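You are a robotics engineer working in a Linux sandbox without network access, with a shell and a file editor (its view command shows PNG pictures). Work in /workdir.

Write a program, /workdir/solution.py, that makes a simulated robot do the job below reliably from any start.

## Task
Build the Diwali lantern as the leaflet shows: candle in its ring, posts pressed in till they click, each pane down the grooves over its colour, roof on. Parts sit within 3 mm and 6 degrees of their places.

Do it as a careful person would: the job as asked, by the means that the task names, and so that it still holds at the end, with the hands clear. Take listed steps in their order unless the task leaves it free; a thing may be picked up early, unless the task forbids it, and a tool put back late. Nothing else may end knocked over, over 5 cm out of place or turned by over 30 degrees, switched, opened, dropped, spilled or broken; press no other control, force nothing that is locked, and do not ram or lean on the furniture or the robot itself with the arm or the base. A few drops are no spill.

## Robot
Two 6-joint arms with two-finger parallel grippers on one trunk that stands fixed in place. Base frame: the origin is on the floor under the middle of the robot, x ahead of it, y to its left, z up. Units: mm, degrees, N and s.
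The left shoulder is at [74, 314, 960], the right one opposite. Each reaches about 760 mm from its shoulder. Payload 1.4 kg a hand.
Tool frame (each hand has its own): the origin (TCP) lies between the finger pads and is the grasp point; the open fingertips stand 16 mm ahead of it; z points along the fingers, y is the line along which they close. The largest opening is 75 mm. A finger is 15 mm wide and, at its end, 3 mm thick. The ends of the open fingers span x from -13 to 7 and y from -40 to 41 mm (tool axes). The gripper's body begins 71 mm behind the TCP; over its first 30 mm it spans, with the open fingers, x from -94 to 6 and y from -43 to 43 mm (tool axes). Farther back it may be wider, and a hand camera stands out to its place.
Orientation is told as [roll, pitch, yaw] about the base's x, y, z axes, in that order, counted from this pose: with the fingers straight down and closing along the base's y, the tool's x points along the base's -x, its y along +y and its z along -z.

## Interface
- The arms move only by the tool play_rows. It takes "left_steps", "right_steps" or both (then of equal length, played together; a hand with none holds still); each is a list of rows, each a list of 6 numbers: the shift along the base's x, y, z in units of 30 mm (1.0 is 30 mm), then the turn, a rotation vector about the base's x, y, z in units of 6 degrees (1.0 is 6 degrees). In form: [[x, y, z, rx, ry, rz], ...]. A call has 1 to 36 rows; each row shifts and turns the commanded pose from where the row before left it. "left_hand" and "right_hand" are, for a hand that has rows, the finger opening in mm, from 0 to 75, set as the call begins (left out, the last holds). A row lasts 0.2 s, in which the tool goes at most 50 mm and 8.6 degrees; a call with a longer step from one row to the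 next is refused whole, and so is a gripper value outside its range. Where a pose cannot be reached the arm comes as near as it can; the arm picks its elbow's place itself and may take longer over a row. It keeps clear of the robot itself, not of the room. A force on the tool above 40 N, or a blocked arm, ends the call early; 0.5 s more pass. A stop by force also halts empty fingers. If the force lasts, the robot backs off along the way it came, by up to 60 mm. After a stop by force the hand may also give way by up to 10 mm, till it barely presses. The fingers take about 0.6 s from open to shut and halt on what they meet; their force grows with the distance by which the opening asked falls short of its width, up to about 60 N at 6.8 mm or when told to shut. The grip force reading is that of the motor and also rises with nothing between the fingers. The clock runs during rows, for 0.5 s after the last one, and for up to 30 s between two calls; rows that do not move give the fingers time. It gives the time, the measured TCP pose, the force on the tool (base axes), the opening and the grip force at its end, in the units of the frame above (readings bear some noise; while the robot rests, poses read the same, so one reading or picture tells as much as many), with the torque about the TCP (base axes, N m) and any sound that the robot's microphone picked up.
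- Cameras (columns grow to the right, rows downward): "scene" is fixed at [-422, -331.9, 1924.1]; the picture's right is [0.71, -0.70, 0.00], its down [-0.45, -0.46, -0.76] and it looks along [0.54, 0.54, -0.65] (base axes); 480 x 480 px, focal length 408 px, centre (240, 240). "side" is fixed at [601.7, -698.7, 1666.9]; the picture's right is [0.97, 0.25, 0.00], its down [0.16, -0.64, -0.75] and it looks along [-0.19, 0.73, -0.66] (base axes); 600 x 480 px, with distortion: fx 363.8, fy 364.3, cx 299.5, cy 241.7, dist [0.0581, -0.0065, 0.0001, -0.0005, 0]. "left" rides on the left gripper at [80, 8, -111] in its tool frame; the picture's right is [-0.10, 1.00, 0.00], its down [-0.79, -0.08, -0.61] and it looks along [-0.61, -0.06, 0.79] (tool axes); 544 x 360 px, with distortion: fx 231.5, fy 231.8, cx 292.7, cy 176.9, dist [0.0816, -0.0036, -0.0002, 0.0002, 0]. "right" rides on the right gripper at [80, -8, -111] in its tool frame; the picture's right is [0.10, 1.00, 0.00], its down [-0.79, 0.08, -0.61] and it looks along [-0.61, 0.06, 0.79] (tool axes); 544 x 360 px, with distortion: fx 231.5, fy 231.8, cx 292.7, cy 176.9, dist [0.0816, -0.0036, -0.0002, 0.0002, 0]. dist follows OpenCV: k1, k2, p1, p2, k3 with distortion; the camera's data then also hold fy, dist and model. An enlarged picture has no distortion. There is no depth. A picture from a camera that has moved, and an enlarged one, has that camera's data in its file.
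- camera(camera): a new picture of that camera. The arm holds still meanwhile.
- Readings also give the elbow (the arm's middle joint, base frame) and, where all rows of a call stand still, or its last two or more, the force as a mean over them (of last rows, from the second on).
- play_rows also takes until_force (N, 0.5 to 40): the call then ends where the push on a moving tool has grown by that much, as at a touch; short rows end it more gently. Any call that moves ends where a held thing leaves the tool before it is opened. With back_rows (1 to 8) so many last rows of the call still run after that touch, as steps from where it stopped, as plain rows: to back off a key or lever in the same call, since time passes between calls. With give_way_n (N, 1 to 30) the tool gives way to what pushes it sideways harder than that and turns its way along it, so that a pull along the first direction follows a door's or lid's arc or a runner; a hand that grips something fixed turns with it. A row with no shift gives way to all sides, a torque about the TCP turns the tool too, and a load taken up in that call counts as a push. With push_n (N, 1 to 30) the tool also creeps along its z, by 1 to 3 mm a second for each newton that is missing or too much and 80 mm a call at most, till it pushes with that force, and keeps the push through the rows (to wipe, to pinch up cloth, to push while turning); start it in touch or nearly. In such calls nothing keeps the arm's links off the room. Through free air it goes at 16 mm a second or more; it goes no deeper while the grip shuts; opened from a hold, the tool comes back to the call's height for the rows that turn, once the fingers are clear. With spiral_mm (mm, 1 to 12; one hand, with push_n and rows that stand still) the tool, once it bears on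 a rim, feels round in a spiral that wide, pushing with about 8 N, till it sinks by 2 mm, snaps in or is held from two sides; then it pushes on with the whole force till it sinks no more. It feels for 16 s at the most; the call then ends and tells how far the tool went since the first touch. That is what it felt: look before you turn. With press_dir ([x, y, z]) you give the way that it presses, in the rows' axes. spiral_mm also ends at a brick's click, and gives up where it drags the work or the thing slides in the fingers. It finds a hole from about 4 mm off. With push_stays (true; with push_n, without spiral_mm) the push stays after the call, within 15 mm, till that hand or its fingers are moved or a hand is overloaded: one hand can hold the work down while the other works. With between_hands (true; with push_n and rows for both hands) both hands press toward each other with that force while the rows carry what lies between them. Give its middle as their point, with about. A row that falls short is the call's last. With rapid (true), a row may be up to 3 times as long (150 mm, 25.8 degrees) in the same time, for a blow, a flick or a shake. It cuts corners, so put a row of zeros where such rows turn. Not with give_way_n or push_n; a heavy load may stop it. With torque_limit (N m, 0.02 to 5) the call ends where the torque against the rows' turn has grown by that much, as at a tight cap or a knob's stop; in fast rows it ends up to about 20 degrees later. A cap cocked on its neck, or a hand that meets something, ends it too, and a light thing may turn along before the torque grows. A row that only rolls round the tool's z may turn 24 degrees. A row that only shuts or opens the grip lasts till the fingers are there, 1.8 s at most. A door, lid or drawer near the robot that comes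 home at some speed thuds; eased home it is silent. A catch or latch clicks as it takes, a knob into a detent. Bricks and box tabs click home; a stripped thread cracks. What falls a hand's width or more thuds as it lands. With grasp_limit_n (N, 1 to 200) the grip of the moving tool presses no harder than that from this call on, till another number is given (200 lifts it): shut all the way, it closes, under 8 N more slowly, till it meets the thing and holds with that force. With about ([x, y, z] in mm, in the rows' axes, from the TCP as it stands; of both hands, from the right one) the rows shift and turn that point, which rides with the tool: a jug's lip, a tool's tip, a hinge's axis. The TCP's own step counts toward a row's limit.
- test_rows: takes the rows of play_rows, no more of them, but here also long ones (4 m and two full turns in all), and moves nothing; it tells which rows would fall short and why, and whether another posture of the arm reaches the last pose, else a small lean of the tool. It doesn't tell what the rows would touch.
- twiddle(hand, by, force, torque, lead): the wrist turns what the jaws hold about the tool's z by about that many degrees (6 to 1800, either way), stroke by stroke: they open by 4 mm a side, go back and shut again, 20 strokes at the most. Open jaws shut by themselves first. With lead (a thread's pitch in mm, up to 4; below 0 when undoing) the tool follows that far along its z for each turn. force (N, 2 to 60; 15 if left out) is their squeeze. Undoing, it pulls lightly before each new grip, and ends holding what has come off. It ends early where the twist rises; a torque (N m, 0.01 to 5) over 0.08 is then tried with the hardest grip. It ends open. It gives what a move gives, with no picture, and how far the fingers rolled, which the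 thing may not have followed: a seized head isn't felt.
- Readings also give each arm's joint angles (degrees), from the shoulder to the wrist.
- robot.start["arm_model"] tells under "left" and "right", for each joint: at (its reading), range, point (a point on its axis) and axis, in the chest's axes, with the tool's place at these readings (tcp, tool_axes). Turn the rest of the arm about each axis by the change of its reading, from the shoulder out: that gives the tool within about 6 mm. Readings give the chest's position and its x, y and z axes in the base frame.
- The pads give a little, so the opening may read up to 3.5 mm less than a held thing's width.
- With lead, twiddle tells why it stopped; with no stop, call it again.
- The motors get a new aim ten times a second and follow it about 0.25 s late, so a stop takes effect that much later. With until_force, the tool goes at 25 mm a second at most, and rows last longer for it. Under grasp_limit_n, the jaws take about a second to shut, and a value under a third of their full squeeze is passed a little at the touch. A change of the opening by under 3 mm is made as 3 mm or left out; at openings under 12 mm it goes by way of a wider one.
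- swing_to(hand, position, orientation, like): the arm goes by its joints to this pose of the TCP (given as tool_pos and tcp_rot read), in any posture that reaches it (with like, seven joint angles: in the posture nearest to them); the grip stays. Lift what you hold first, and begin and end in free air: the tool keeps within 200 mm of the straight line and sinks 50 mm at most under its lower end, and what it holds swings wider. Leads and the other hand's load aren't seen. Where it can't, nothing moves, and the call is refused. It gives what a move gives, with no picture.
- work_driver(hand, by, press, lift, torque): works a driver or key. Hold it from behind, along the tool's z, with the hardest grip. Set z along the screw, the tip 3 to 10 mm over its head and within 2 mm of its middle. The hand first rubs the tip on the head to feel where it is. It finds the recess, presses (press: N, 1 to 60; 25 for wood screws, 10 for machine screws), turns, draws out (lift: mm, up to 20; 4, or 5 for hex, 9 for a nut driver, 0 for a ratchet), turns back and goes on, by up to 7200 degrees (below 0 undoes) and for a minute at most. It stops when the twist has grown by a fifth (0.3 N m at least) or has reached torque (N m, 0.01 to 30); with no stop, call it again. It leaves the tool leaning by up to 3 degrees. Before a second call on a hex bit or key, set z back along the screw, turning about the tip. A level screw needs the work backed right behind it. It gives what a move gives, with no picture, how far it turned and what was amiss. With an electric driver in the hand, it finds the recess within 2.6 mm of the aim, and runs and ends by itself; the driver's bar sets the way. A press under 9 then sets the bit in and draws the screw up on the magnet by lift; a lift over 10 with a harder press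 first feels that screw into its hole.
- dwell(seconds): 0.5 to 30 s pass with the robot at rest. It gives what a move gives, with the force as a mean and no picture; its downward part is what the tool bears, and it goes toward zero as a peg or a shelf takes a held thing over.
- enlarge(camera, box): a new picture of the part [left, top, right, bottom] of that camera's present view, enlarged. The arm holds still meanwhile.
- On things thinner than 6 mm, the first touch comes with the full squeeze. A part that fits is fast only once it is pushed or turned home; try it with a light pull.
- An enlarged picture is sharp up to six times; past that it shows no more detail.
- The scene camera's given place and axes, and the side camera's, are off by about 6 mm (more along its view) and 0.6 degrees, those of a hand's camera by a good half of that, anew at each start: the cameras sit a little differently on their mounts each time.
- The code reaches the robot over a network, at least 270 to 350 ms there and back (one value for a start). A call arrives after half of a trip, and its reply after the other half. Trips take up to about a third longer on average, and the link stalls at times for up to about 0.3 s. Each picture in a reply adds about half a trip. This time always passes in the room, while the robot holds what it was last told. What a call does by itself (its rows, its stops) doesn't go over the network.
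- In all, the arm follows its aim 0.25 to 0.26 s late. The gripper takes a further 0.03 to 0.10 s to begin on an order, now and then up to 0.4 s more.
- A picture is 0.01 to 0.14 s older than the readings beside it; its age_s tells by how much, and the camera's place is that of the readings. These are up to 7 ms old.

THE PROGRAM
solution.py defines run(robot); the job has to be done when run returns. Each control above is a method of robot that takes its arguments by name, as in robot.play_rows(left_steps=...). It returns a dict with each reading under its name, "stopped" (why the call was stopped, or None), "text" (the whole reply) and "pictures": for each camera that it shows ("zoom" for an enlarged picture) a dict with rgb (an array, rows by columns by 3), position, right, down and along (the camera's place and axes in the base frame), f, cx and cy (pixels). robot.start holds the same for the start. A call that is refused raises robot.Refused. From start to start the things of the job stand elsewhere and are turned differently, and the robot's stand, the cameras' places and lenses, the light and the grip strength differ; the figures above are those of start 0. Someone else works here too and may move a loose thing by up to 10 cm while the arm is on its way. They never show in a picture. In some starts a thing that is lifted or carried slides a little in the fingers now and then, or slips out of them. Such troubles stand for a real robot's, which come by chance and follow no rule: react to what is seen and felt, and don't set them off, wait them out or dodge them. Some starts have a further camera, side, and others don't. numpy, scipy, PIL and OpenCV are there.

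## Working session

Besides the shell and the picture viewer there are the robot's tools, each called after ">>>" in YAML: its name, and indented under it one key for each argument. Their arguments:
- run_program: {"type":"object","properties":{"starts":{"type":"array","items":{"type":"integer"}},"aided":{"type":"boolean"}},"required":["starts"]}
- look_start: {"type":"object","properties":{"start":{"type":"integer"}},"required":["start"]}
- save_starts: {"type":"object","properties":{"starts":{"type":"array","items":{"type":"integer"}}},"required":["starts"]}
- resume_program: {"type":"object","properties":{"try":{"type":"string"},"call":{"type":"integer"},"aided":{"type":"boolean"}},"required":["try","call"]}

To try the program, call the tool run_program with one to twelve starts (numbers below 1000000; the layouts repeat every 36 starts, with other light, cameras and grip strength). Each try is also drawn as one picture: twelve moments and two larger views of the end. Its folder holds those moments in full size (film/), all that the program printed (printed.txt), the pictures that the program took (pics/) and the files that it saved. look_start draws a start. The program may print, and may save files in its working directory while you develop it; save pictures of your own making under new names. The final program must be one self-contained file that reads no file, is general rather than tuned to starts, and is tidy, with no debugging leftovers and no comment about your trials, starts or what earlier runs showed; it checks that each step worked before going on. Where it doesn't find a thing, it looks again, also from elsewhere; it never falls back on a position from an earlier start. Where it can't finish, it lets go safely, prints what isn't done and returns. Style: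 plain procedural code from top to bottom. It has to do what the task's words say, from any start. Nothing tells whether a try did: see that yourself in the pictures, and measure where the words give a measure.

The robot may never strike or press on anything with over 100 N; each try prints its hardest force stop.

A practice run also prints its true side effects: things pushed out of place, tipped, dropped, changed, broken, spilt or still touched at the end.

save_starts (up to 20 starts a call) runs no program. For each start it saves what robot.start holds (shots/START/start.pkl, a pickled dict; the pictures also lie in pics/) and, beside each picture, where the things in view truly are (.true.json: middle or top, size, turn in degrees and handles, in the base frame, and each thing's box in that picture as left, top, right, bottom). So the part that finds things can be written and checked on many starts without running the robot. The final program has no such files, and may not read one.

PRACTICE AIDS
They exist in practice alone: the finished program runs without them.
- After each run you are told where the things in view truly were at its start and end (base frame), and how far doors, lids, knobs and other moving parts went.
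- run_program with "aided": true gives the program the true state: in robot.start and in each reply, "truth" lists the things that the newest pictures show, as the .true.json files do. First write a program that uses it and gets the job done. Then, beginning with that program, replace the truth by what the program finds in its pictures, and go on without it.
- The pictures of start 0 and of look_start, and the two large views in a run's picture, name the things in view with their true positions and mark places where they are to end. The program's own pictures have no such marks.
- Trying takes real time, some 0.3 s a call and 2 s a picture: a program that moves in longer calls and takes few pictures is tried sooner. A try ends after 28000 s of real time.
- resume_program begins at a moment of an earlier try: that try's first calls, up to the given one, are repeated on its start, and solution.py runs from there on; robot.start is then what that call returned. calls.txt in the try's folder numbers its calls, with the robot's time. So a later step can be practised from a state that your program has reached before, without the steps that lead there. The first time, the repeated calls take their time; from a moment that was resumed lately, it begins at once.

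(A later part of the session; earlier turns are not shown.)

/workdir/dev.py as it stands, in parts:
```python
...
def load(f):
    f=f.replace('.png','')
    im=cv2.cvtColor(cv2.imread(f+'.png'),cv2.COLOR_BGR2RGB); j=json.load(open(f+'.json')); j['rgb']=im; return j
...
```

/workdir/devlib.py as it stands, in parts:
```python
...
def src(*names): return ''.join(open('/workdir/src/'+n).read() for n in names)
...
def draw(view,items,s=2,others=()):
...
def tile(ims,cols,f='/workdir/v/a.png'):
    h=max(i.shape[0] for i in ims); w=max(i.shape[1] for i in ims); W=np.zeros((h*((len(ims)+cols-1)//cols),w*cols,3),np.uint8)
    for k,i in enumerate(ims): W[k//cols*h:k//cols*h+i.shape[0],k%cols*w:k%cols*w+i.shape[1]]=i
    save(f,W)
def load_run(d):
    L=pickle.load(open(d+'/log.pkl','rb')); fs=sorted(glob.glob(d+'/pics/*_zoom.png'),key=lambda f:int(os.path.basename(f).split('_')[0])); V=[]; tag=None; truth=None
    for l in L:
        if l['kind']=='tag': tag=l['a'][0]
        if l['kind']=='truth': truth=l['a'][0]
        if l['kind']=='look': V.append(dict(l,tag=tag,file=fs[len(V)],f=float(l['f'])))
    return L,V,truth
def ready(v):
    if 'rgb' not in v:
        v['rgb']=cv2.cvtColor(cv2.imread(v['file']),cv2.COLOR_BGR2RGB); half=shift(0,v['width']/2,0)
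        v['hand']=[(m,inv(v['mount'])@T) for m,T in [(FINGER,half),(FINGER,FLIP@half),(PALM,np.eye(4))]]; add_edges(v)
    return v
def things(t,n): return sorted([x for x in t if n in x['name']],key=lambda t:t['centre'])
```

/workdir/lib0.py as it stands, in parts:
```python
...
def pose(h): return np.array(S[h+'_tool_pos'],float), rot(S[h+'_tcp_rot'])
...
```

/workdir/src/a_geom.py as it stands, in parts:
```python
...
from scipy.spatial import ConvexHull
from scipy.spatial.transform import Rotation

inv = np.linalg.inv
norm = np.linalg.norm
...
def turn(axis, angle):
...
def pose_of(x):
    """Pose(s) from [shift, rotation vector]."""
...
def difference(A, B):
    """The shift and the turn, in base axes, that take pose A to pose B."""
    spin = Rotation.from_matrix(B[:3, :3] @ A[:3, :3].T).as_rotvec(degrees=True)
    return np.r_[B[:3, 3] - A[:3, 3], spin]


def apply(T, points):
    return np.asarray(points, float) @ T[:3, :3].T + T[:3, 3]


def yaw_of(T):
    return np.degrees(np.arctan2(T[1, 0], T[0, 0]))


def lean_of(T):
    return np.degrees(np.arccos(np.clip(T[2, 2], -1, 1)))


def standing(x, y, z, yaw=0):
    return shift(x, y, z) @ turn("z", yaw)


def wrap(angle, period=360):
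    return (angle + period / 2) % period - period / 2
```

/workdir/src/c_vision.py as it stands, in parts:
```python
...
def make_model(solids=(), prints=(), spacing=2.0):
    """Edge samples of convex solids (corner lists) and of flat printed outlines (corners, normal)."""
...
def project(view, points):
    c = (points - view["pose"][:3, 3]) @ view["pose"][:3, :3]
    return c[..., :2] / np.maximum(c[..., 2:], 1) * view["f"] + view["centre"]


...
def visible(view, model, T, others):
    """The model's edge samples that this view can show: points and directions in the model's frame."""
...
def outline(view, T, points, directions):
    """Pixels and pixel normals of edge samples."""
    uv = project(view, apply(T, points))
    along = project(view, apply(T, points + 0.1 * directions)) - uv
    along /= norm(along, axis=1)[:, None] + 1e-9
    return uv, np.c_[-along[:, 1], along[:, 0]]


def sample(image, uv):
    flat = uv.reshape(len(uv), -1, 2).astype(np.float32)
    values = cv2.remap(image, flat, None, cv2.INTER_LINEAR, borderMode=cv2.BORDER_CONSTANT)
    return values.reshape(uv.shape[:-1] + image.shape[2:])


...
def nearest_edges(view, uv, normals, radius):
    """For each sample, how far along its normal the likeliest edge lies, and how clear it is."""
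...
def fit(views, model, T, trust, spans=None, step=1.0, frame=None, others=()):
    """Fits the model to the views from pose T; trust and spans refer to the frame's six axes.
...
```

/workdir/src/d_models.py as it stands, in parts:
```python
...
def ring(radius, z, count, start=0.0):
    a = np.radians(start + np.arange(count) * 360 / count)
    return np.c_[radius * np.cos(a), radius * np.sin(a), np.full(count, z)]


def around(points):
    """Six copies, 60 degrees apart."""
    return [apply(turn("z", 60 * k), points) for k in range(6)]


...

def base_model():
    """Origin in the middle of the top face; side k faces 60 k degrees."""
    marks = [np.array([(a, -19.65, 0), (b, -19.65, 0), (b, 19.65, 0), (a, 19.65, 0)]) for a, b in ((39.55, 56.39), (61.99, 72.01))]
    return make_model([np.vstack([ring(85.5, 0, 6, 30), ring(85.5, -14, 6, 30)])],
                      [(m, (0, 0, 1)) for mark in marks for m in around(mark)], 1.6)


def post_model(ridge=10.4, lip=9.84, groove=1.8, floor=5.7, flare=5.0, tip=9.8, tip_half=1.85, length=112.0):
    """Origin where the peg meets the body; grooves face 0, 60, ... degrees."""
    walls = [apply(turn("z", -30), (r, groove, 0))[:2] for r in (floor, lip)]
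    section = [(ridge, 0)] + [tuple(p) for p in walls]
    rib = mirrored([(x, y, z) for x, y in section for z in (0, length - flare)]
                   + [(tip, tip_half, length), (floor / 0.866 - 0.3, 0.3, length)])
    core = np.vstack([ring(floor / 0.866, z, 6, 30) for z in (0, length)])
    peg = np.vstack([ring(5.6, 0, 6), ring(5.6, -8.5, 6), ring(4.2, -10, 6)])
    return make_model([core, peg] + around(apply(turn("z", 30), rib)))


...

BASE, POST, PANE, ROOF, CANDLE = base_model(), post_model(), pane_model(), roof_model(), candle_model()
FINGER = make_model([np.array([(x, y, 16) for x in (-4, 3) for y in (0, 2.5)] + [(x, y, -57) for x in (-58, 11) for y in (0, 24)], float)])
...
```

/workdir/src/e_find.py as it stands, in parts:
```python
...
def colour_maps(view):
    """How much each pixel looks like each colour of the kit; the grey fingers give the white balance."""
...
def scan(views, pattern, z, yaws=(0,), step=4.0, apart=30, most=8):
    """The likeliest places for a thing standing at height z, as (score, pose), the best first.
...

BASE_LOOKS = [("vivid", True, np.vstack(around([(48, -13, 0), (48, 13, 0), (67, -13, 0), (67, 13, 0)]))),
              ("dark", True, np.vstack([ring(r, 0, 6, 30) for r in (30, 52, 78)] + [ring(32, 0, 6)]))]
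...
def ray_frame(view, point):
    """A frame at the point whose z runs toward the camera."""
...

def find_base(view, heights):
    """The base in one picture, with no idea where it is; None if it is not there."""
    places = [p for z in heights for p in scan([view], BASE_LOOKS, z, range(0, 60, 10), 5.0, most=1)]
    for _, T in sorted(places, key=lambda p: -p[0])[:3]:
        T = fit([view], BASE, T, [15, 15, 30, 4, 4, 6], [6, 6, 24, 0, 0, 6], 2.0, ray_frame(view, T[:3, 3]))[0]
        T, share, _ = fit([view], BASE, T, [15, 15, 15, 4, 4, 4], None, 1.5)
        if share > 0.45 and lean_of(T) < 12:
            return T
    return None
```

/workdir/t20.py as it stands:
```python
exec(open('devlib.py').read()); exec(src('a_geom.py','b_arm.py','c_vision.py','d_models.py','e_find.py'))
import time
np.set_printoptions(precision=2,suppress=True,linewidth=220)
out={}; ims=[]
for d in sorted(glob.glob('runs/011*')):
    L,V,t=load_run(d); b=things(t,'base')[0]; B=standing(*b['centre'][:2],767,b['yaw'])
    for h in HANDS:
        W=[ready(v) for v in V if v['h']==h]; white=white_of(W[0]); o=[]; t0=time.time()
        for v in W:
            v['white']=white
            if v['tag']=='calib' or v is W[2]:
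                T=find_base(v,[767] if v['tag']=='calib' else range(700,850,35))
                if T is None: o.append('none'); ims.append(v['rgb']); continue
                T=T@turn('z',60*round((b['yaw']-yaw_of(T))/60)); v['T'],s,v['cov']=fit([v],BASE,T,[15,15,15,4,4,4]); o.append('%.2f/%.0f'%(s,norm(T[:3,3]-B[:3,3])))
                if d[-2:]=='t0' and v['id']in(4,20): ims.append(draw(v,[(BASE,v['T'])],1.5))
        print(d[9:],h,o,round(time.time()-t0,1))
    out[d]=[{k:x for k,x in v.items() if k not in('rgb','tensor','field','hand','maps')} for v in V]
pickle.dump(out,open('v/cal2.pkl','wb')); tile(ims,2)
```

```bash
cd /workdir && cat t19.py; ls v; ls runs/011_start0 runs/011_start0/pics | head -80; cat runs/011_start0/printed.txt | head
```

```text
exec(open('devlib.py').read()); exec(src('a_geom.py','b_arm.py','c_vision.py','d_models.py'))
import time
np.set_printoptions(precision=2,suppress=True,linewidth=220)
out={}
for d in sorted(glob.glob('runs/011*')):
    L,V,t=load_run(d); b=things(t,'base')[0]; B=standing(*b['centre'][:2],767,b['yaw'])
    for h in HANDS:
        o=[];sh=[];cols=[]
        for v in V:
            if v['h']==h and v['tag']=='calib':
                ready(v); best=(0,0,0)
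                T,s,cov=fit([v],BASE,B,[15,15,15,4,4,4],[30,30,0,0,0,6],2.5)
                T,s,cov=fit([v],BASE,T,[15,15,15,4,4,4],None,3)
                T,s,cov=fit([v],BASE,T,[15,15,15,4,4,4],None,1)
                v['T']=T; v['share']=s; sh.append(s); v['cov']=cov
                uv=project(v,apply(T,ring(100,-14,60))); uv=uv[in_picture(v,uv)]; board=np.median(sample(v['rgb'],uv),0)
                c=[]
                for k in range(6):
                    uv=project(v,apply(T@turn('z',60*k),[(48,y,0) for y in range(-12,13,4)])); c.append(np.median(sample(v['rgb'],uv),0))
                uv=project(v,apply(T,ring(31,0,20))); dark=np.median(sample(v['rgb'],uv),0)
                cols.append(np.r_[board,dark/board,np.ravel(c[:3]/board)])
        v=ready([v for v in V if v['h']==h][0])
        f=np.vstack([sample(v['rgb'],project(v,apply(v['pose']@P,[(x,0,z) for z in range(-45,-10,2) for x in range(-20,0,2)]))) for m,P in v['hand'][:2]]).mean(0)
        c=np.median(cols,0)
        print(d[9:],h,np.array(sh),'board',c[:3],c[:3]/c[1],'fing',f/f[1],'grey',v['rgb'].mean((0,1))/v['rgb'][...,1].mean(),'|',c[3:6],c[6:9],c[9:12],c[12:])
    out[d]=[{k:x for k,x in v.items() if k not in('rgb','tensor','field','hand')} for v in V]
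pickle.dump(out,open('v/cal2.pkl','wb'))
a.png
b.png
c.png
cal.pkl
cal2.pkl
poses.pkl
rect.pkl
runs/011_start0:
calls.txt
film
film.png
log.pkl
pics
printed.txt
solution.py

runs/011_start0/pics:
000_left.json
000_left.png
000_right.json
000_right.png
000_scene.json
000_scene.png
000_side.json
000_side.png
002_zoom.json
002_zoom.png
004_zoom.json
004_zoom.png
007_zoom.json
007_zoom.png
008_zoom.json
008_zoom.png
010_zoom.json
010_zoom.png
013_zoom.json
013_zoom.png
015_zoom.json
015_zoom.png
018_zoom.json
018_zoom.png
020_zoom.json
020_zoom.png
023_zoom.json
023_zoom.png
025_zoom.json
025_zoom.png
029_zoom.json
029_zoom.png
030_zoom.json
030_zoom.png
034_zoom.json
034_zoom.png
036_zoom.json
036_zoom.png
039_zoom.json
039_zoom.png
040_zoom.json
040_zoom.png
042_zoom.json
042_zoom.png
045_zoom.json
045_zoom.png
047_zoom.json
047_zoom.png
050_zoom.json
050_zoom.png
052_zoom.json
052_zoom.png
055_zoom.json
055_zoom.png
057_zoom.json
057_zoom.png
060_zoom.json
060_zoom.png
```

```bash
cd /workdir && cat > t22.py <<'E'
exec(open('devlib.py').read()); exec(src('a_geom.py','b_arm.py','c_vision.py','d_models.py','e_find.py'))
np.set_printoptions(precision=2,suppress=True,linewidth=220)
out=pickle.load(open('v/cal2.pkl','rb')); ims=[]
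for d,V in out.items():
    L,V2,t=load_run(d); b=things(t,'base')[0]; B=standing(*b['centre'][:2],767,b['yaw'])
    for v in V:
        if v['tag']=='calib' and 'T' not in v:
            ready(v); P=scan([v],BASE_LOOKS,767,range(0,60,10),5.0,most=1)
            s='none'
            if P:
                T=P[0][1]; s='%.2f d=%s yaw %.0f'%(P[0][0],T[:3,3]-B[:3,3],wrap(yaw_of(T)-b['yaw'],60))
                T1,s1,_ = fit([v], BASE, T, [15, 15, 30, 4, 4, 6], [6, 6, 24, 0, 0, 6], 2.0, ray_frame(v, T[:3, 3]))
                T2,s2,_ = fit([v], BASE, T1, [15, 15, 15, 4, 4, 4], None, 1.5)
                s+=' %.2f %.2f lean %.1f'%(s1,s2,lean_of(T2))
            print(d[9:],v['h'],v['id'],s,v['white'])
            if len(ims)<24 and v['id']%2:
                m=colour_maps(v); ims+= [cv2.resize(v['rgb'],None,fx=.6,fy=.6), cv2.resize(np.dstack([m['vivid'],m['dark'],m['red']])*255,None,fx=.6,fy=.6)]
tile(ims,4)
E
python3 t22.py
```

```text
start0 right 17 0.65 d=[ 2. 45.  0.] yaw 2 0.23 0.24 lean 0.9 [1.16 0.97 0.86]
start0 right 18 0.65 d=[17. 50.  0.] yaw 2 0.16 0.16 lean 1.6 [1.16 0.97 0.86]
start0 right 20 0.64 d=[17. 35.  0.] yaw 2 0.27 0.27 lean 1.0 [1.16 0.97 0.86]
start11 right 18 0.64 d=[39. 33.  0.] yaw 2 0.17 0.17 lean 0.8 [1.18 0.97 0.85]
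start11 right 20 0.57 d=[49. 28.  0.] yaw 2 0.16 0.17 lean 6.6 [1.18 0.97 0.85]
start11 right 21 0.63 d=[19. 23.  0.] yaw 2 0.35 0.36 lean 3.8 [1.18 0.97 0.85]
start15 left 8 0.54 d=[-13.  25.   0.] yaw 9 0.26 0.25 lean 1.2 [1.1  1.   0.89]
start25 left 8 0.52 d=[-6.  2.  0.] yaw 5 0.34 0.35 lean 0.3 [1.14 1.01 0.85]
start25 right 17 0.68 d=[19. 42.  0.] yaw 5 0.26 0.27 lean 0.7 [1.13 0.99 0.89]
start25 right 18 0.63 d=[24. 32.  0.] yaw 5 0.23 0.24 lean 2.6 [1.13 0.99 0.89]
start25 right 19 0.61 d=[29. 37.  0.] yaw 5 0.26 0.26 lean 3.0 [1.13 0.99 0.89]
start25 right 20 0.60 d=[34. 32.  0.] yaw 5 0.19 0.19 lean 5.3 [1.13 0.99 0.89]
start25 right 21 0.60 d=[34. 32.  0.] yaw 5 0.17 0.17 lean 3.1 [1.13 0.99 0.89]
start27 left 7 0.43 d=[  1. -40.   0.] yaw -7 0.24 0.24 lean 3.7 [1.19 0.99 0.82]
start27 left 8 0.59 d=[  6. -15.   0.] yaw -7 0.30 0.30 lean 1.3 [1.19 0.99 0.82]
start29 right 18 0.64 d=[-4. 57.  0.] yaw -4 0.22 0.22 lean 2.3 [1.17 0.98 0.85]
start29 right 20 0.66 d=[ 1. 37.  0.] yaw -4 0.35 0.34 lean 3.6 [1.17 0.98 0.85]
start7 left 5 0.54 d=[ 38. -32.   0.] yaw 6 0.18 0.24 lean 1.4 [1.32 0.96 0.72]
start7 left 7 0.52 d=[ 33. -37.   0.] yaw -4 0.26 0.26 lean 4.7 [1.32 0.96 0.72]
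start7 left 8 0.64 d=[  8. -22.   0.] yaw -4 0.24 0.24 lean 2.0 [1.32 0.96 0.72]
start7 right 18 0.68 d=[13. 33.  0.] yaw 6 0.34 0.35 lean 2.2 [1.13 0.99 0.88]
```

View /workdir/v/a.png

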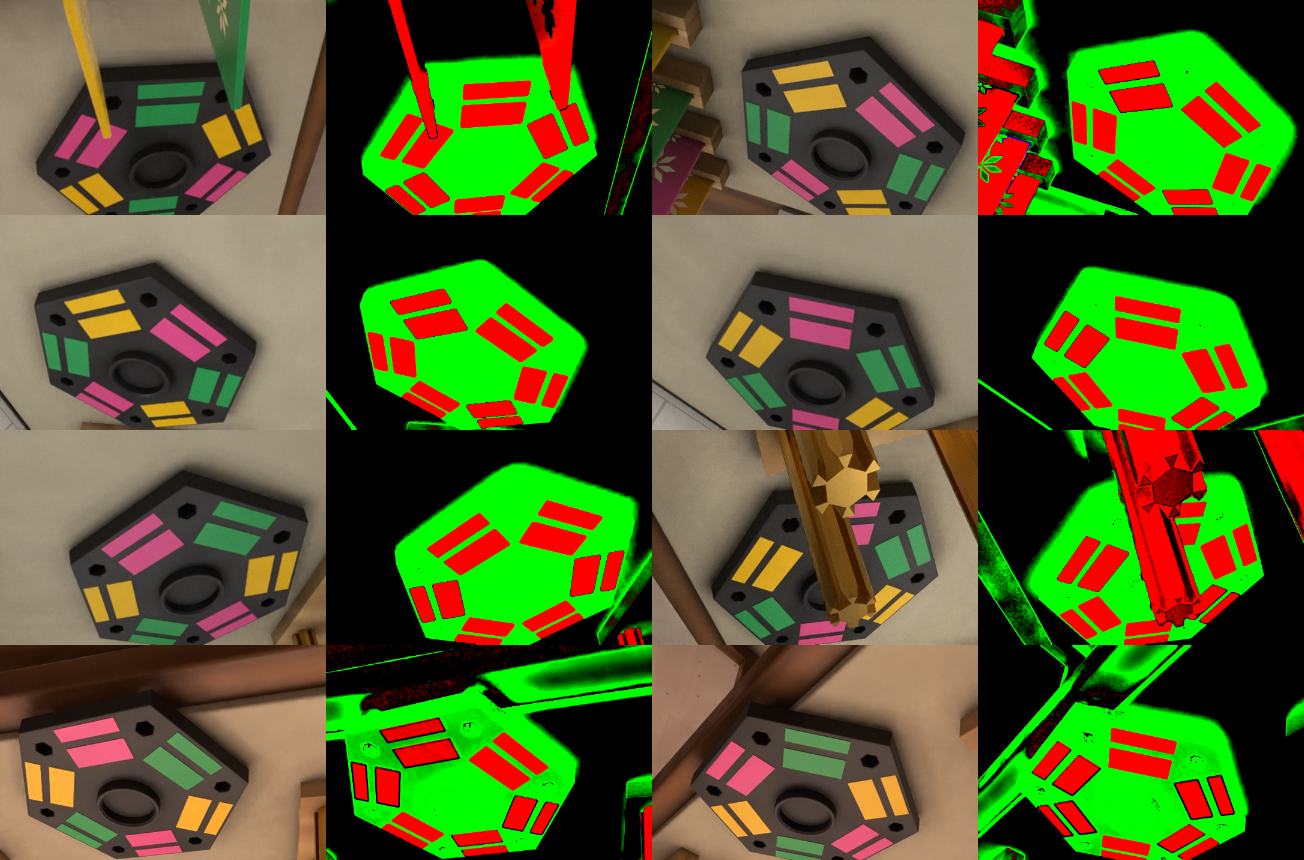

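```bash
cd /workdir && python3 - <<'E'
s=open('src/e_find.py').read()
i=s.index('def find_base')
s=s[:i]+'''def overlay_base(view, T):
    """Lays the base's colour marks over those in the picture, from a rough pose."""
    x, y = np.meshgrid(np.arange(26, 76, 3.0), np.arange(-36, 37, 3.0))
    side = np.c_[x.ravel(), y.ravel(), np.zeros(x.size)][(abs(y) < 0.577 * x).ravel()]
    frame, maps = ray_frame(view, T[:3, 3]), colour_maps(view)
    pixels = view["f"] / norm(T[:3, 3] - view["pose"][:3, 3])
    points, guess = apply(inv(frame) @ T, np.vstack(around(side))), np.zeros(6)
    for blur in (5.0, 2.5):
        image = cv2.GaussianBlur(maps["vivid"], (0, 0), blur * pixels * 0.9)
        band = [ndtr((side[:, k] - a) / blur) - ndtr((side[:, k] - b) / blur) for k, a, b in MARKS]
        wanted = np.tile((band[0] + band[1]) * band[2], 6)
        usable = sample(cv2.erode(maps["open"], np.ones((7, 7)), borderValue=0), project(view, apply(frame @ pose_of(guess), points)))

        def misfit(g):
            return np.r_[(sample(image, project(view, apply(frame @ pose_of(g - 100), points))) - wanted) * usable,
                         (g - 100) / [30, 30, 60, 8, 8, 10] * 0.4]

        guess = least_squares(misfit, guess + 100, diff_step=0.005, loss="cauchy", f_scale=0.2, max_nfev=15).x - 100
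    return frame @ pose_of(guess) @ inv(frame) @ T


def find_base(view, heights):
    """The base in one picture, with no idea where it is; None if it is not there."""
    places = [p for z in heights for p in scan([view], BASE_LOOKS, z, range(0, 60, 10), 5.0, most=1)]
    for _, T in sorted(places, key=lambda p: -p[0])[:3]:
        T, share, _ = fit([view], BASE, overlay_base(view, T), [15, 15, 15, 4, 4, 4], None, 1.5)
        if share > 0.45 and lean_of(T) < 12:
            return T
    return None


'''
s=s.replace('''BASE_LOOKS = [''','''MARKS = ((0, 39.55, 56.39), (0, 61.99, 72.01), (1, -19.65, 19.65))
BASE_LOOKS = [''')
open('src/e_find.py','w').write(s)
s=open('src/a_geom.py').read()
s=s.replace("from scipy.spatial.transform import Rotation\n","from scipy.spatial.transform import Rotation\nfrom scipy.special import ndtr\n")
open('src/a_geom.py','w').write(s)
E
time python3 t20.py
```

```text
start0 left ['0.89/13', '0.82/9', '0.80/11', '0.98/11', '0.83/9', '0.75/6'] 2.2
start0 right ['none', '0.53/25', '0.63/30', '0.72/30', '0.73/32', '0.69/29'] 1.9
start11 left ['0.83/20', '0.80/10', '0.78/9', '0.92/11', '0.80/11', '0.79/13'] 1.8
start11 right ['0.82/29', '0.59/22', '0.70/29', '0.89/31', '0.81/35', '0.79/32'] 2.5
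start15 left ['none', '0.73/16', '0.79/17', '0.90/22', '0.75/20', '0.49/18'] 3.0
start15 right ['0.68/27', '0.48/14', '0.61/16', '0.77/19', '0.61/17', '0.75/18'] 2.7
start25 left ['0.79/20', '0.76/9', '0.77/8', '0.89/9', '0.79/9', '0.51/10'] 2.1
start25 right ['none', '0.61/27', '0.61/25', '0.71/32', '0.71/32', '0.72/32'] 1.3
start27 left ['0.85/24', '0.90/31', '0.98/26', '0.97/29', '0.70/28', '0.46/19'] 1.8
start27 right ['0.87/11', '0.74/9', '0.89/11', '0.96/10', '0.97/11', '0.97/10'] 1.7
start29 left ['0.87/14', '0.97/12', '0.96/13', '0.86/12', '0.97/12', '0.72/16'] 1.9
start29 right ['0.76/29', '0.66/26', '0.67/32', '0.87/32', '0.77/31', '0.91/33'] 4.6
start3 left ['0.86/24', '0.98/25', '0.99/27', '0.95/22', '0.91/27', '0.67/19'] 3.8
start3 right ['0.83/13', '0.70/9', '0.75/6', '0.83/9', '0.75/7', '0.84/9'] 2.1
start7 left ['none', '0.77/30', '0.81/31', '0.92/30', '0.84/26', '0.66/17'] 1.5
start7 right ['0.80/16', '0.81/16', '0.80/22', '0.90/19', '0.78/24', '0.91/20'] 1.8
real	0m43.483s
user	0m49.422s
sys	0m1.992s
```

```bash
cd /workdir && cat > t23.py <<'E'
exec(open('devlib.py').read()); exec(src('a_geom.py','b_arm.py','c_vision.py','d_models.py','e_find.py'))
out=pickle.load(open('v/cal2.pkl','rb')); acc=0;n=0; S=6
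x,y=np.meshgrid(np.arange(-95,95,1/S),np.arange(-95,95,1/S)); P=np.dstack([x,y,0*x]); ims=[]
for d,V in out.items():
    for v in V:
        if v['tag']=='calib' and 'T' in v:
            ready(v); T,s,c=fit([v],BASE,v['T'],[15,15,15,4,4,4])
            if s>0.88:
                e=apply(inv(T),v['pose'][:3,3]); k=round(np.degrees(np.arctan2(e[1],e[0]))/60); T=T@turn('z',60*k); e=apply(inv(T),v['pose'][:3,3])
                im=sample(v['rgb'],project(v,apply(T,P))).astype(float)/v['white']; im*=150/np.percentile(im,80)
                ims.append((np.degrees(np.arctan2(np.hypot(e[0],e[1]),e[2])),im,e))
            for k in ('rgb','tensor','field'): del v[k]
ims.sort(key=lambda i:i[0]); print([round(i[0]) for i in ims])
o=[]
for a,im,e in (ims[0],ims[-1]):
    im=np.clip(255*(im/255)**.6,0,255).astype(np.uint8).copy(); print(e)
    for r in(85.5,): cv2.polylines(im,[((ring(r,0,6,30)[:,:2]+95)*S).astype(np.int32)],True,(0,255,255),1)
    for c in ring(68,0,6,30): cv2.polylines(im,[((c[:2]+ring(6,0,6)[:,:2]+95)*S).astype(np.int32)],True,(0,255,255),1)
    o.append(im)
tile(o,2)
E
python3 t23.py
```

```text
[23, 24, 24, 24, 25, 25, 25, 25, 26, 26, 26, 26, 26, 37, 37, 37, 37, 37, 37, 38, 38, 38, 40]
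[129.83060332 -29.83712511 319.93831157]
[225.06645955 -39.58963525 276.70907848]
```

View /workdir/v/a.png

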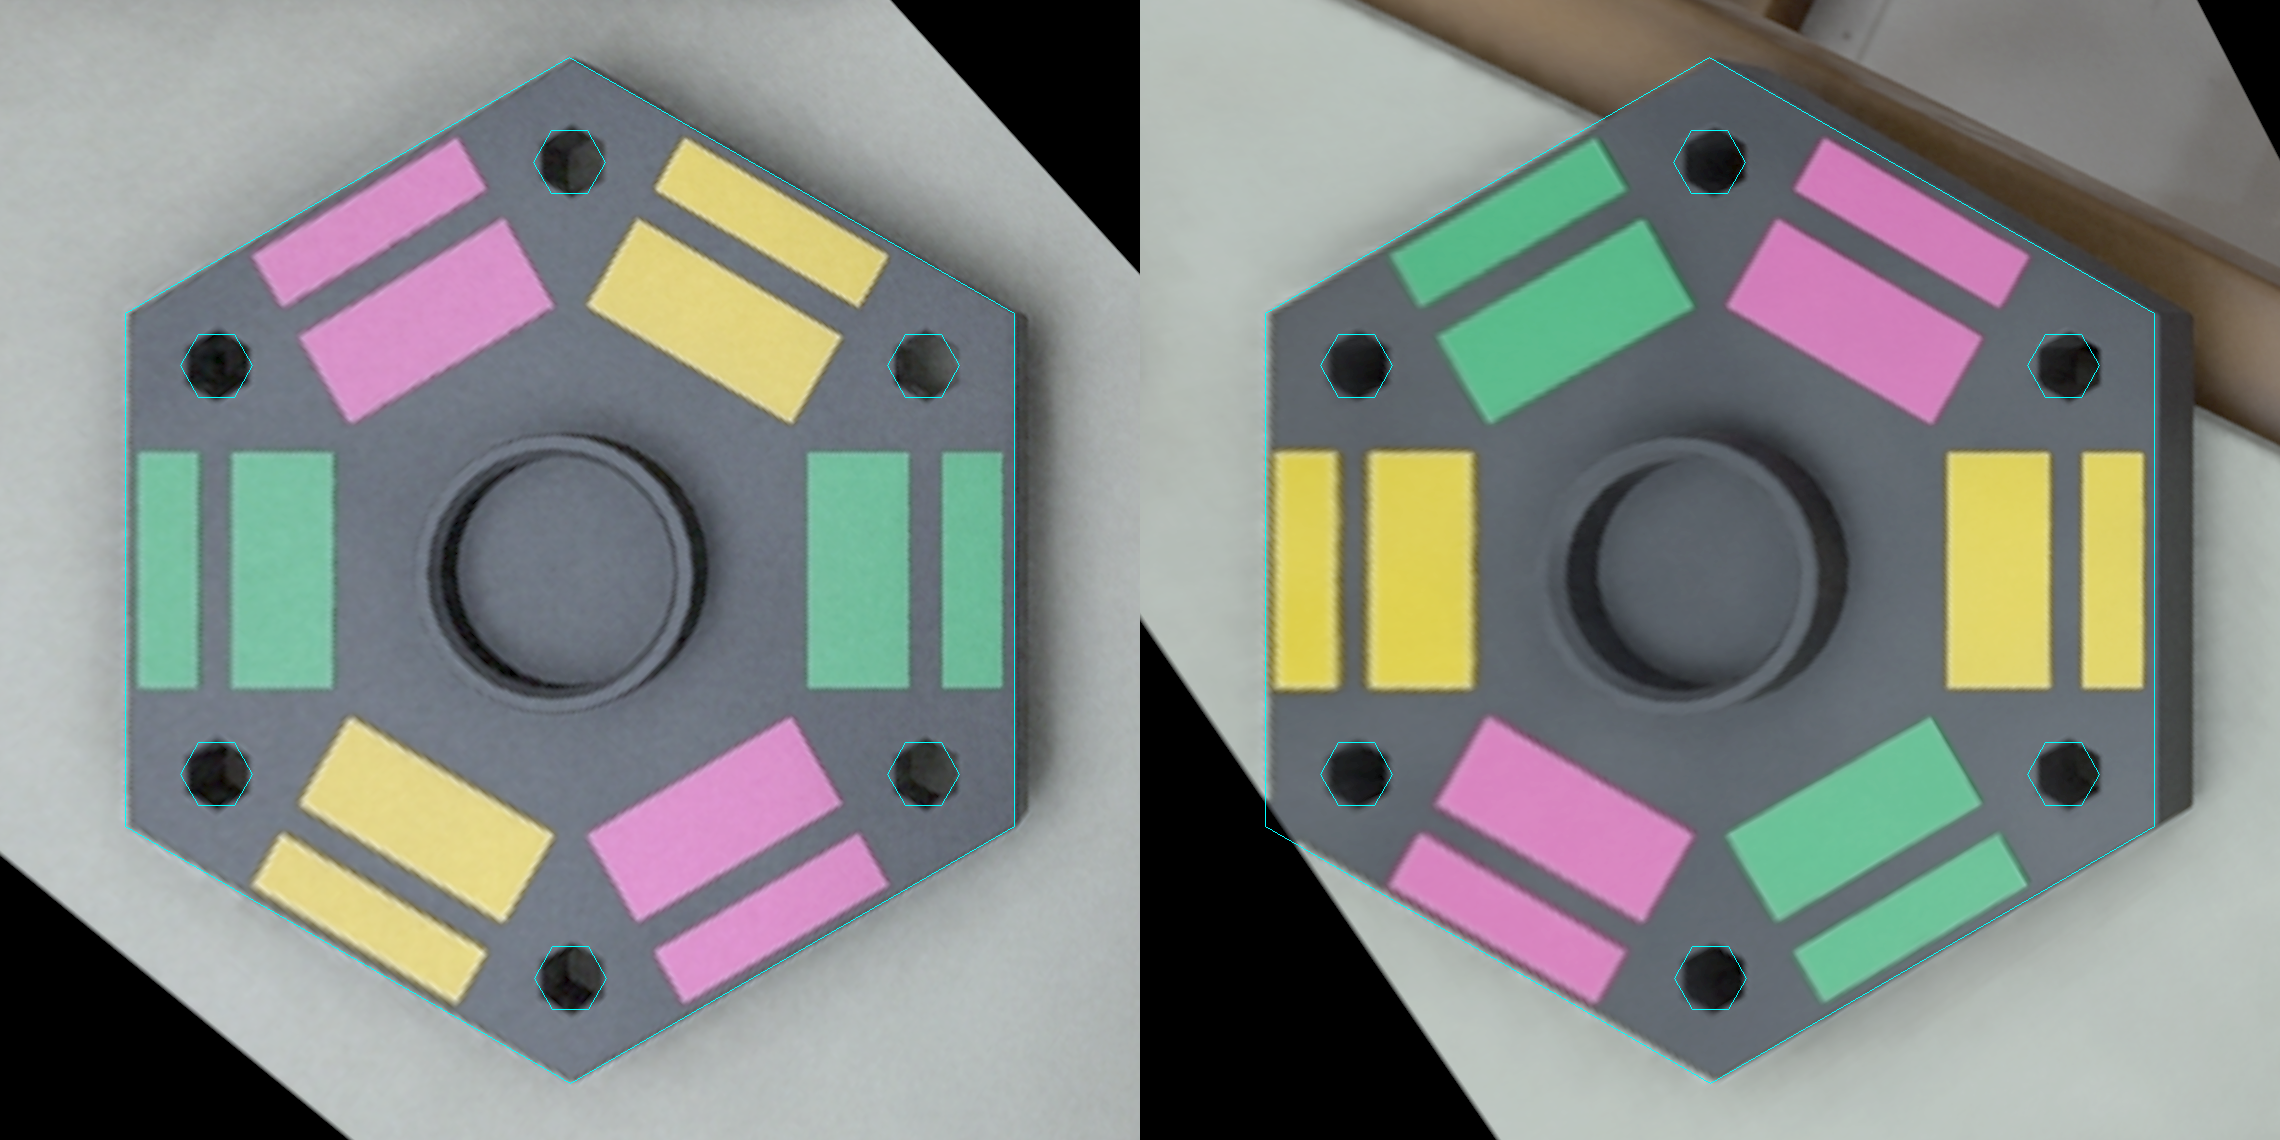

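```bash
cd /workdir && cat >> devlib.py <<'E'
def paramfit(fn,p,items,rounds=4,prior=2.0,trust=(15,15,15,4,4,4),radius=0.7):
    """items: dicts with views (list), T"""
    from scipy.spatial import cKDTree
    p=dict(p); names=list(p)
    for r in range(rounds):
        M=fn(**p); D=[]
        for n in names:
            S=fn(**dict(p,**{n:p[n]+1e-3}))['samples']; key=lambda s:np.c_[s[:,:3],abs(s[:,3:6])]
            dd,i=cKDTree(key(S)).query(key(M['samples'])); D.append(np.where(dd[:,None]<.01,(S[i,:3]-M['samples'][:,:3])/1e-3,0))
        tree=cKDTree(M['samples'][:,:6]); H=np.eye(len(names))/prior**2; g=np.zeros(len(names)); sh=[]
        for it in items:
            tr=np.array(it.get('trust',trust),float)
            it['T'],s,_=fit(it['views'],M,it['T'],tr,others=it.get('others',())); T=it['T']; sh.append(s); it['share']=s; A=0;b=0
            for v in it['views']:
                pts,dirs=visible(v,M,T,it.get('others',()))
                if len(pts)<5: continue
                idx=tree.query(np.c_[pts,dirs])[1]; uv,n=outline(v,T,pts,dirs); px=v['f']/norm(apply(T,pts.mean(0))-v['pose'][:3,3])
                gap,c=nearest_edges(v,uv,n,max(radius*px,1.5)); sc=max(.5*radius*px,.6); w=.25*c/(1+(gap/sc)**2)**2/sc**2
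                J=[((project(v,apply(T@N,pts))-uv)*n).sum(1)/.01 for N in pose_of(.01*np.eye(6))]+[((project(v,apply(T,pts+.01*d[idx]))-uv)*n).sum(1)/.01 for d in D]
                J=np.array(J).T; A=A+J.T@(J*w[:,None]); b=b+J.T@(w*gap)
            if np.ndim(A)==0: continue
            K=A[6:,:6]@inv(A[:6,:6]+np.diag(1/tr**2)); H+=A[6:,6:]-K@A[:6,6:]; g+=b[6:]-K@b[:6]
        dx=np.linalg.solve(H,g)*1.3
        for n,d in zip(names,dx): p[n]+=d
        print(' '.join('%s=%.2f'%(n,p[n]) for n in names),'share %.2f'%np.mean(sh))
    print('sd',np.sqrt(np.diag(inv(H))).round(2)); return p
E
cat > t24.py <<'E'
exec(open('devlib.py').read()); exec(src('a_geom.py','b_arm.py','c_vision.py','d_models.py','e_find.py'))
out=pickle.load(open('v/cal2.pkl','rb')); items=[]
for d,V in out.items():
    for v in V:
        if v['tag']=='calib' and 'T' in v and v['id']%2: items.append(dict(views=[ready(v)],T=v['T']))
def bm(a,b,c,d,w,corner,depth,sock,mz,ro,ri,rh):
    marks = [np.array([(a, -w, mz), (b, -w, mz), (b, w, mz), (a, w, mz)]) for a, b in ((a, b), (c, d))]
    return make_model([np.vstack([ring(corner, 0, 6, 30), ring(corner, -depth, 6, 30)])],
                      [(m, (0, 0, 1)) for mark in marks+[ring(sock,0,6,30)+ring(68,0,6,30)[0]] for m in around(mark)]+[(ring(ro,rh,24),(0,0,1)),(ring(ri,rh,24),(0,0,1))], 1.6)
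paramfit(bm,dict(a=39.55,b=56.39,c=62,d=72,w=19.65,corner=85.5,depth=14,sock=6,mz=0.1,ro=23,ri=20,rh=8),items,6)
E
time python3 t24.py
```

```text
a=39.18 b=56.24 c=61.52 d=71.77 w=19.71 corner=85.17 depth=13.32 sock=5.74 mz=0.79 ro=22.87 ri=20.12 rh=8.18 share 0.70
a=39.17 b=56.27 c=61.51 d=71.78 w=19.73 corner=85.18 depth=13.23 sock=5.75 mz=0.90 ro=22.85 ri=20.31 rh=7.99 share 0.86
a=39.17 b=56.27 c=61.51 d=71.78 w=19.73 corner=85.19 depth=13.21 sock=5.76 mz=0.92 ro=22.84 ri=20.40 rh=7.88 share 0.89
a=39.17 b=56.27 c=61.51 d=71.78 w=19.73 corner=85.19 depth=13.19 sock=5.76 mz=0.92 ro=22.83 ri=20.43 rh=7.84 share 0.89
a=39.17 b=56.27 c=61.51 d=71.78 w=19.73 corner=85.19 depth=13.18 sock=5.76 mz=0.92 ro=22.82 ri=20.44 rh=7.82 share 0.89
a=39.17 b=56.27 c=61.51 d=71.78 w=19.73 corner=85.19 depth=13.17 sock=5.76 mz=0.92 ro=22.81 ri=20.44 rh=7.82 share 0.89
sd [0.02 0.02 0.02 0.02 0.01 0.02 0.07 0.01 0.02 0.02 0.02 0.03]
real	0m11.582s
user	0m10.644s
sys	0m0.168s
```

```bash
cd /workdir && python3 - <<'E'
s=open('src/d_models.py').read()
i=s.index('def base_model'); j=s.index('def post_model')
s=s[:i]+'''def base_model():
    """Origin in the middle of the top face; side k faces 60 k degrees."""
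    marks = [np.array([(a, -19.7, 0.8), (b, -19.7, 0.8), (b, 19.7, 0.8), (a, 19.7, 0.8)]) for a, b in ((39.2, 56.3), (61.5, 71.8))]
    flat = around(marks[0]) + around(marks[1]) + around(ring(5.76, 0, 6, 30) + SOCKETS[0]) + [ring(22.8, 7.8, 24), ring(20.4, 7.8, 24)]
    return make_model([np.vstack([ring(85.2, 0, 6, 30), ring(85.2, -13.3, 6, 30)])], [(m, (0, 0, 1)) for m in flat], 1.6)


'''+s[j:]
s=s.replace("BASE, POST, PANE","SOCKETS = ring(68, 0, 6, 30)\nBASE, POST, PANE")
open('src/d_models.py','w').write(s)
s=open('src/e_find.py').read()
s=s.replace("MARKS = ((0, 39.55, 56.39), (0, 61.99, 72.01), (1, -19.65, 19.65))","MARKS = ((0, 39.2, 56.3), (0, 61.5, 71.8), (1, -19.7, 19.7))")
open('src/e_find.py','w').write(s)
E
cat > t25.py <<'E'
exec(open('devlib.py').read()); exec(src('a_geom.py','b_arm.py','c_vision.py','d_models.py','e_find.py'))
out=pickle.load(open('v/cal2.pkl','rb')); ims=[]
for d,V in list(out.items())[:3]:
    for v in V:
        if v['tag']=='finger':
            ready(v); im=cv2.resize(v['rgb'],None,fx=1.5,fy=1.5,interpolation=cv2.INTER_CUBIC); im=(255*(im/255)**.7).astype(np.uint8); print(v['f'],v['centre'],v['width'])
            for m,T in v['hand'][:2]:
                for p in project(v,apply(v['pose']@T,m['samples'][:,:3])): cv2.circle(im,tuple((p*1.5).astype(int).tolist()),1,(255,0,0),-1)
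            ims.append(im)
tile(ims,2)
E
python3 t25.py
```

```text
752.4 [267.8 212.3] 75.0
752.4 [277.3 212.3] 75.0
752.4 [267.8 212.3] 75.0
752.4 [277.3 212.3] 75.0
752.4 [267.8 212.3] 75.0
752.4 [277.3 212.3] 75.0
```

View /workdir/v/a.png

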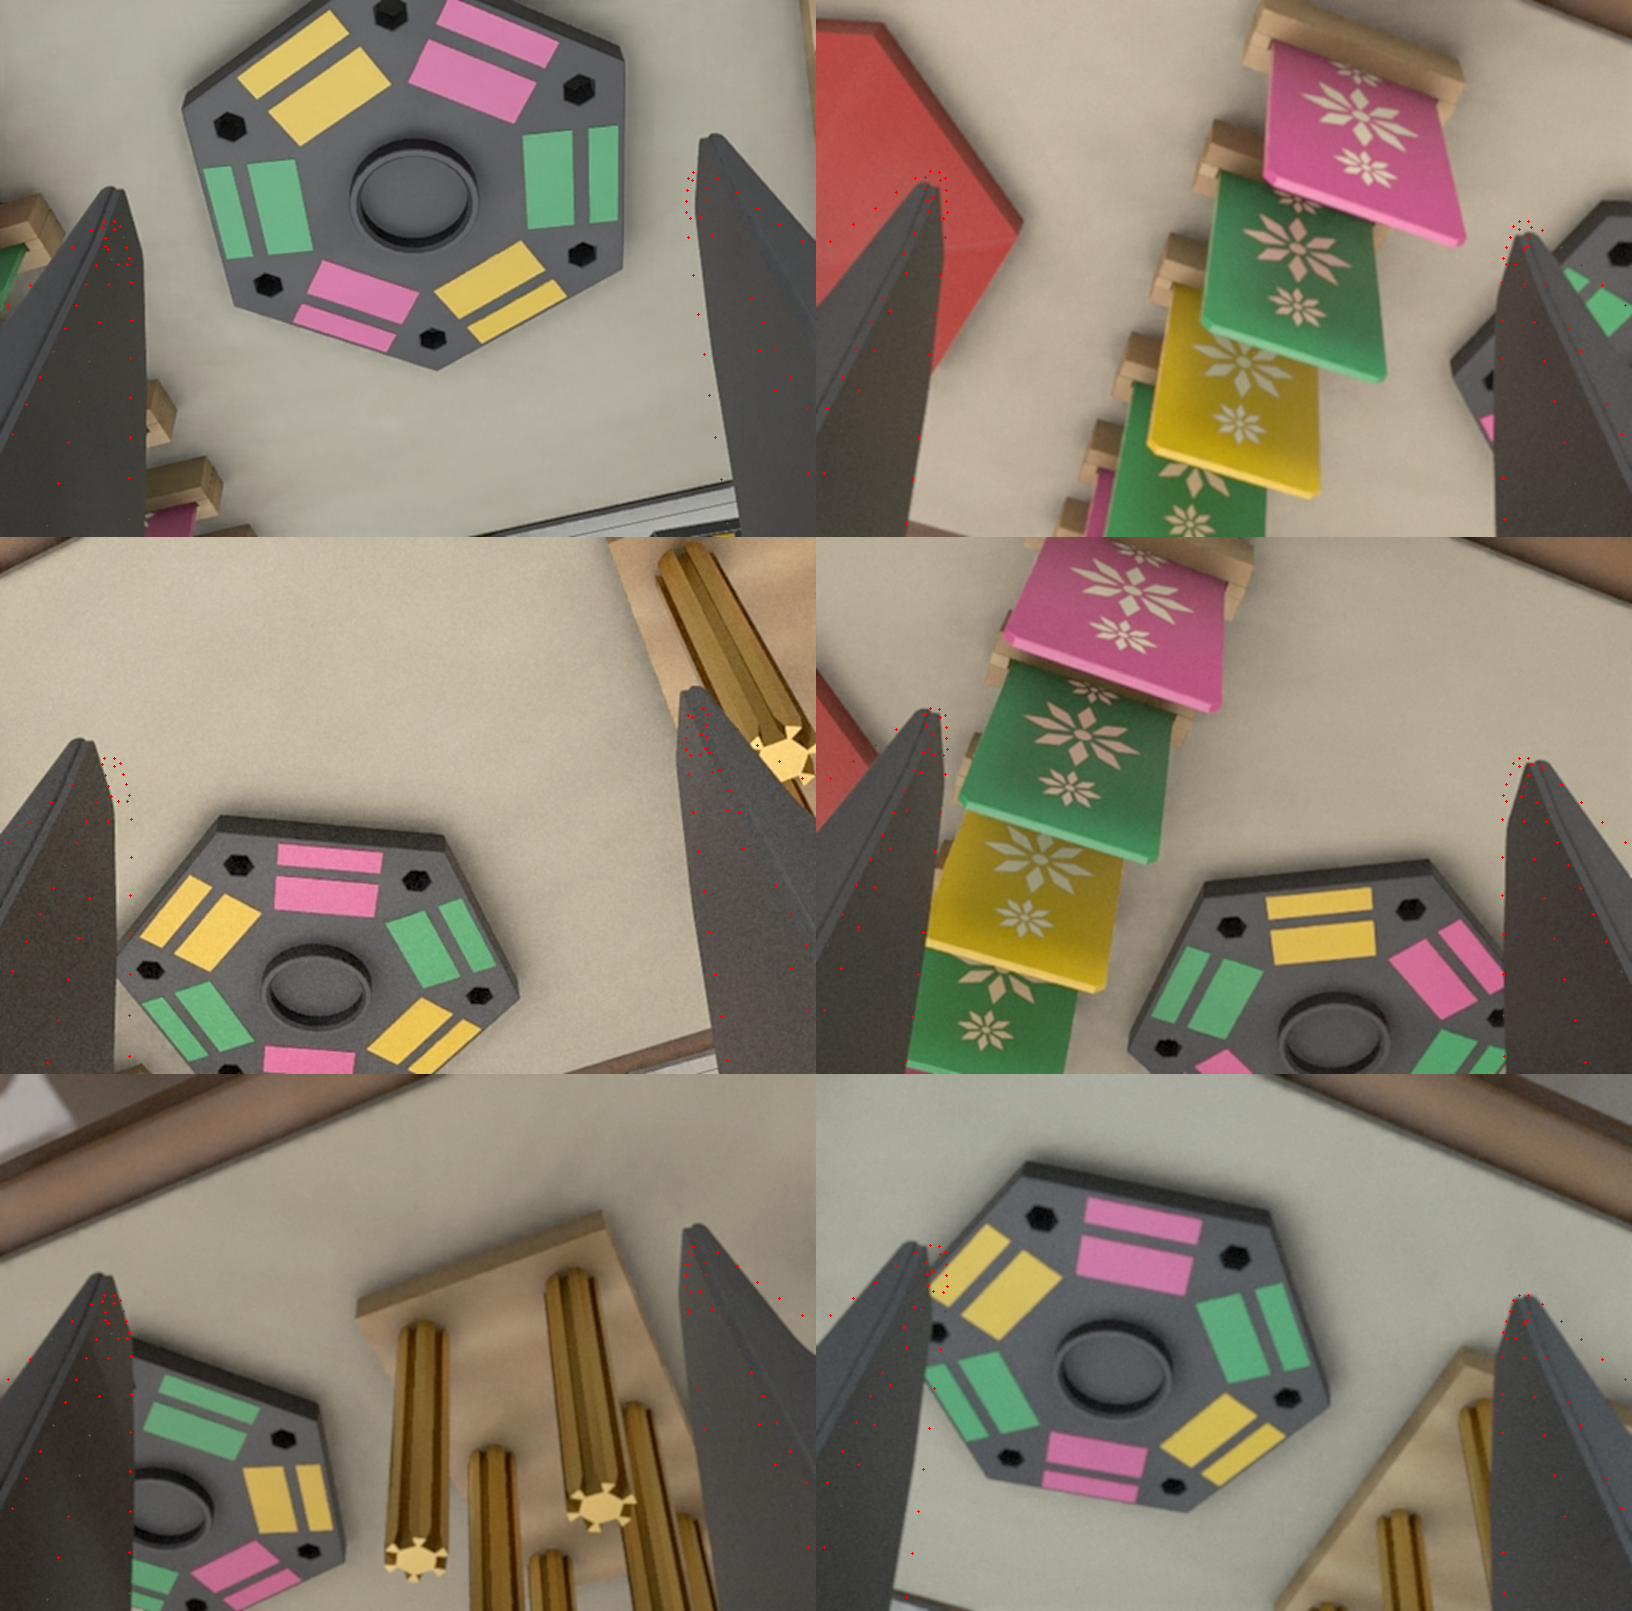

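```bash
cd /workdir && cat > t26.py <<'E'
exec(open('devlib.py').read()); exec(src('a_geom.py','b_arm.py','c_vision.py','d_models.py','e_find.py'))
np.set_printoptions(precision=2,suppress=True,linewidth=220)
out=pickle.load(open('v/cal2.pkl','rb')); items=[]
def fm(xn,xf,zf,t0,sn,sf,st,gap=0):
    f=np.array([(xn,0,16),(xn,t0,16),(xf,0,zf),(xf,t0,zf),(xn+sn,0,-40),(xn+sn,t0+st,-40),(xf-sf,0,-40),(xf-sf,t0,-40)])+[0,37.5+gap,0]
    return make_model([f,f*[1,-1,1]],spacing=1.0)
p=dict(xn=3.5,xf=-6,zf=15.9,t0=2.5,sn=6,sf=42,st=15)
for d,V in out.items():
    for v in V:
        if v['tag']=='finger':
            ready(v); v['hand']=[]; T=v['pose']@inv(v['mount']); v['T0']=T
            T,s,_=fit([v],fm(**p),T,[4,4,4,.5,.5,.5],[9,9,6,0,0,0],.7,ray_frame(v,T[:3,3]))
            items.append(dict(views=[v],T=T,trust=(6,6,6,.4,.4,.4)))
p=paramfit(fm,p,items,8,radius=1.0); p=paramfit(fm,p,items,4,radius=.4)
E=np.array([difference(np.eye(4),inv(it['views'][0]['T0'])@it['T']) for it in items]); print(np.c_[E,[it['share'] for it in items]]); print(E.mean(0),E.std(0))
tile([draw(it['views'][0],[(fm(**p),it['T'])],1.8) for it in items[:4]],2)
E
python3 t26.py
```

```text
xn=4.04 xf=-7.03 zf=15.85 t0=2.33 sn=5.62 sf=41.74 st=14.32 share 0.64
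xn=4.22 xf=-7.29 zf=15.57 t0=2.32 sn=5.39 sf=41.78 st=12.99 share 0.72
xn=4.30 xf=-7.37 zf=15.40 t0=2.42 sn=5.28 sf=41.83 st=11.44 share 0.72
xn=4.33 xf=-7.40 zf=15.30 t0=2.59 sn=5.21 sf=41.85 st=9.65 share 0.72
xn=4.36 xf=-7.40 zf=15.29 t0=2.84 sn=5.18 sf=41.90 st=7.67 share 0.75
xn=4.39 xf=-7.39 zf=15.23 t0=2.98 sn=5.14 sf=41.94 st=6.67 share 0.80
xn=4.41 xf=-7.38 zf=15.19 t0=3.01 sn=5.13 sf=41.89 st=6.37 share 0.83
xn=4.40 xf=-7.37 zf=15.17 t0=3.03 sn=5.16 sf=41.85 st=6.26 share 0.84
sd [1.04 1.1  0.57 0.17 0.32 1.4  0.49]
xn=4.38 xf=-7.25 zf=15.42 t0=3.03 sn=5.11 sf=42.43 st=6.28 share 0.84
xn=4.35 xf=-7.18 zf=15.53 t0=3.04 sn=5.10 sf=42.78 st=6.27 share 0.84
xn=4.34 xf=-7.14 zf=15.57 t0=3.05 sn=5.11 sf=42.98 st=6.27 share 0.82
xn=4.33 xf=-7.11 zf=15.60 t0=3.06 sn=5.12 sf=43.13 st=6.27 share 0.82
sd [1.03 1.05 0.26 0.08 0.18 0.9  0.23]
[[ 2.74  1.16  1.71 -0.34 -0.23 -0.5   0.82]
 [-2.17 -0.52 -2.3  -0.29  0.22 -0.33  0.9 ]
 [ 2.8  -1.61 -1.95  0.48  0.72  0.42  0.81]
 [ 0.33  0.03 -3.62 -0.27  0.44 -0.27  0.88]
 [ 0.48 -0.59  1.79  0.17  0.79  0.33  0.82]
 [ 0.48 -1.65 -3.59 -0.43  0.78 -0.04  0.85]
 [ 2.16 -2.7   0.03 -0.31 -0.12 -0.65  0.68]
 [ 1.33  0.   -5.82  0.06  0.88 -0.45  0.86]
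 [ 5.79  2.49 -5.75  0.29  0.96  0.36  0.88]
 [-0.4  -2.13 -0.8   0.44 -0.39  0.6   0.83]
 [-1.29 -0.95  1.84 -0.48 -0.64 -0.51  0.74]
 [ 3.44  1.22 -5.86 -0.39  0.7  -0.13  0.88]
 [-0.7  -3.82 -5.65  0.36 -0.01  0.16  0.85]
 [ 1.01  2.    1.62  0.2  -0.09  0.23  0.78]
 [-3.01  0.33  2.85 -0.3  -0.5  -0.82  0.78]
 [-5.71 -0.28  4.77 -0.38  0.01 -0.36  0.82]]
[ 0.46 -0.44 -1.3  -0.07  0.22 -0.12] [2.67 1.65 3.4  0.34 0.52 0.42]
```

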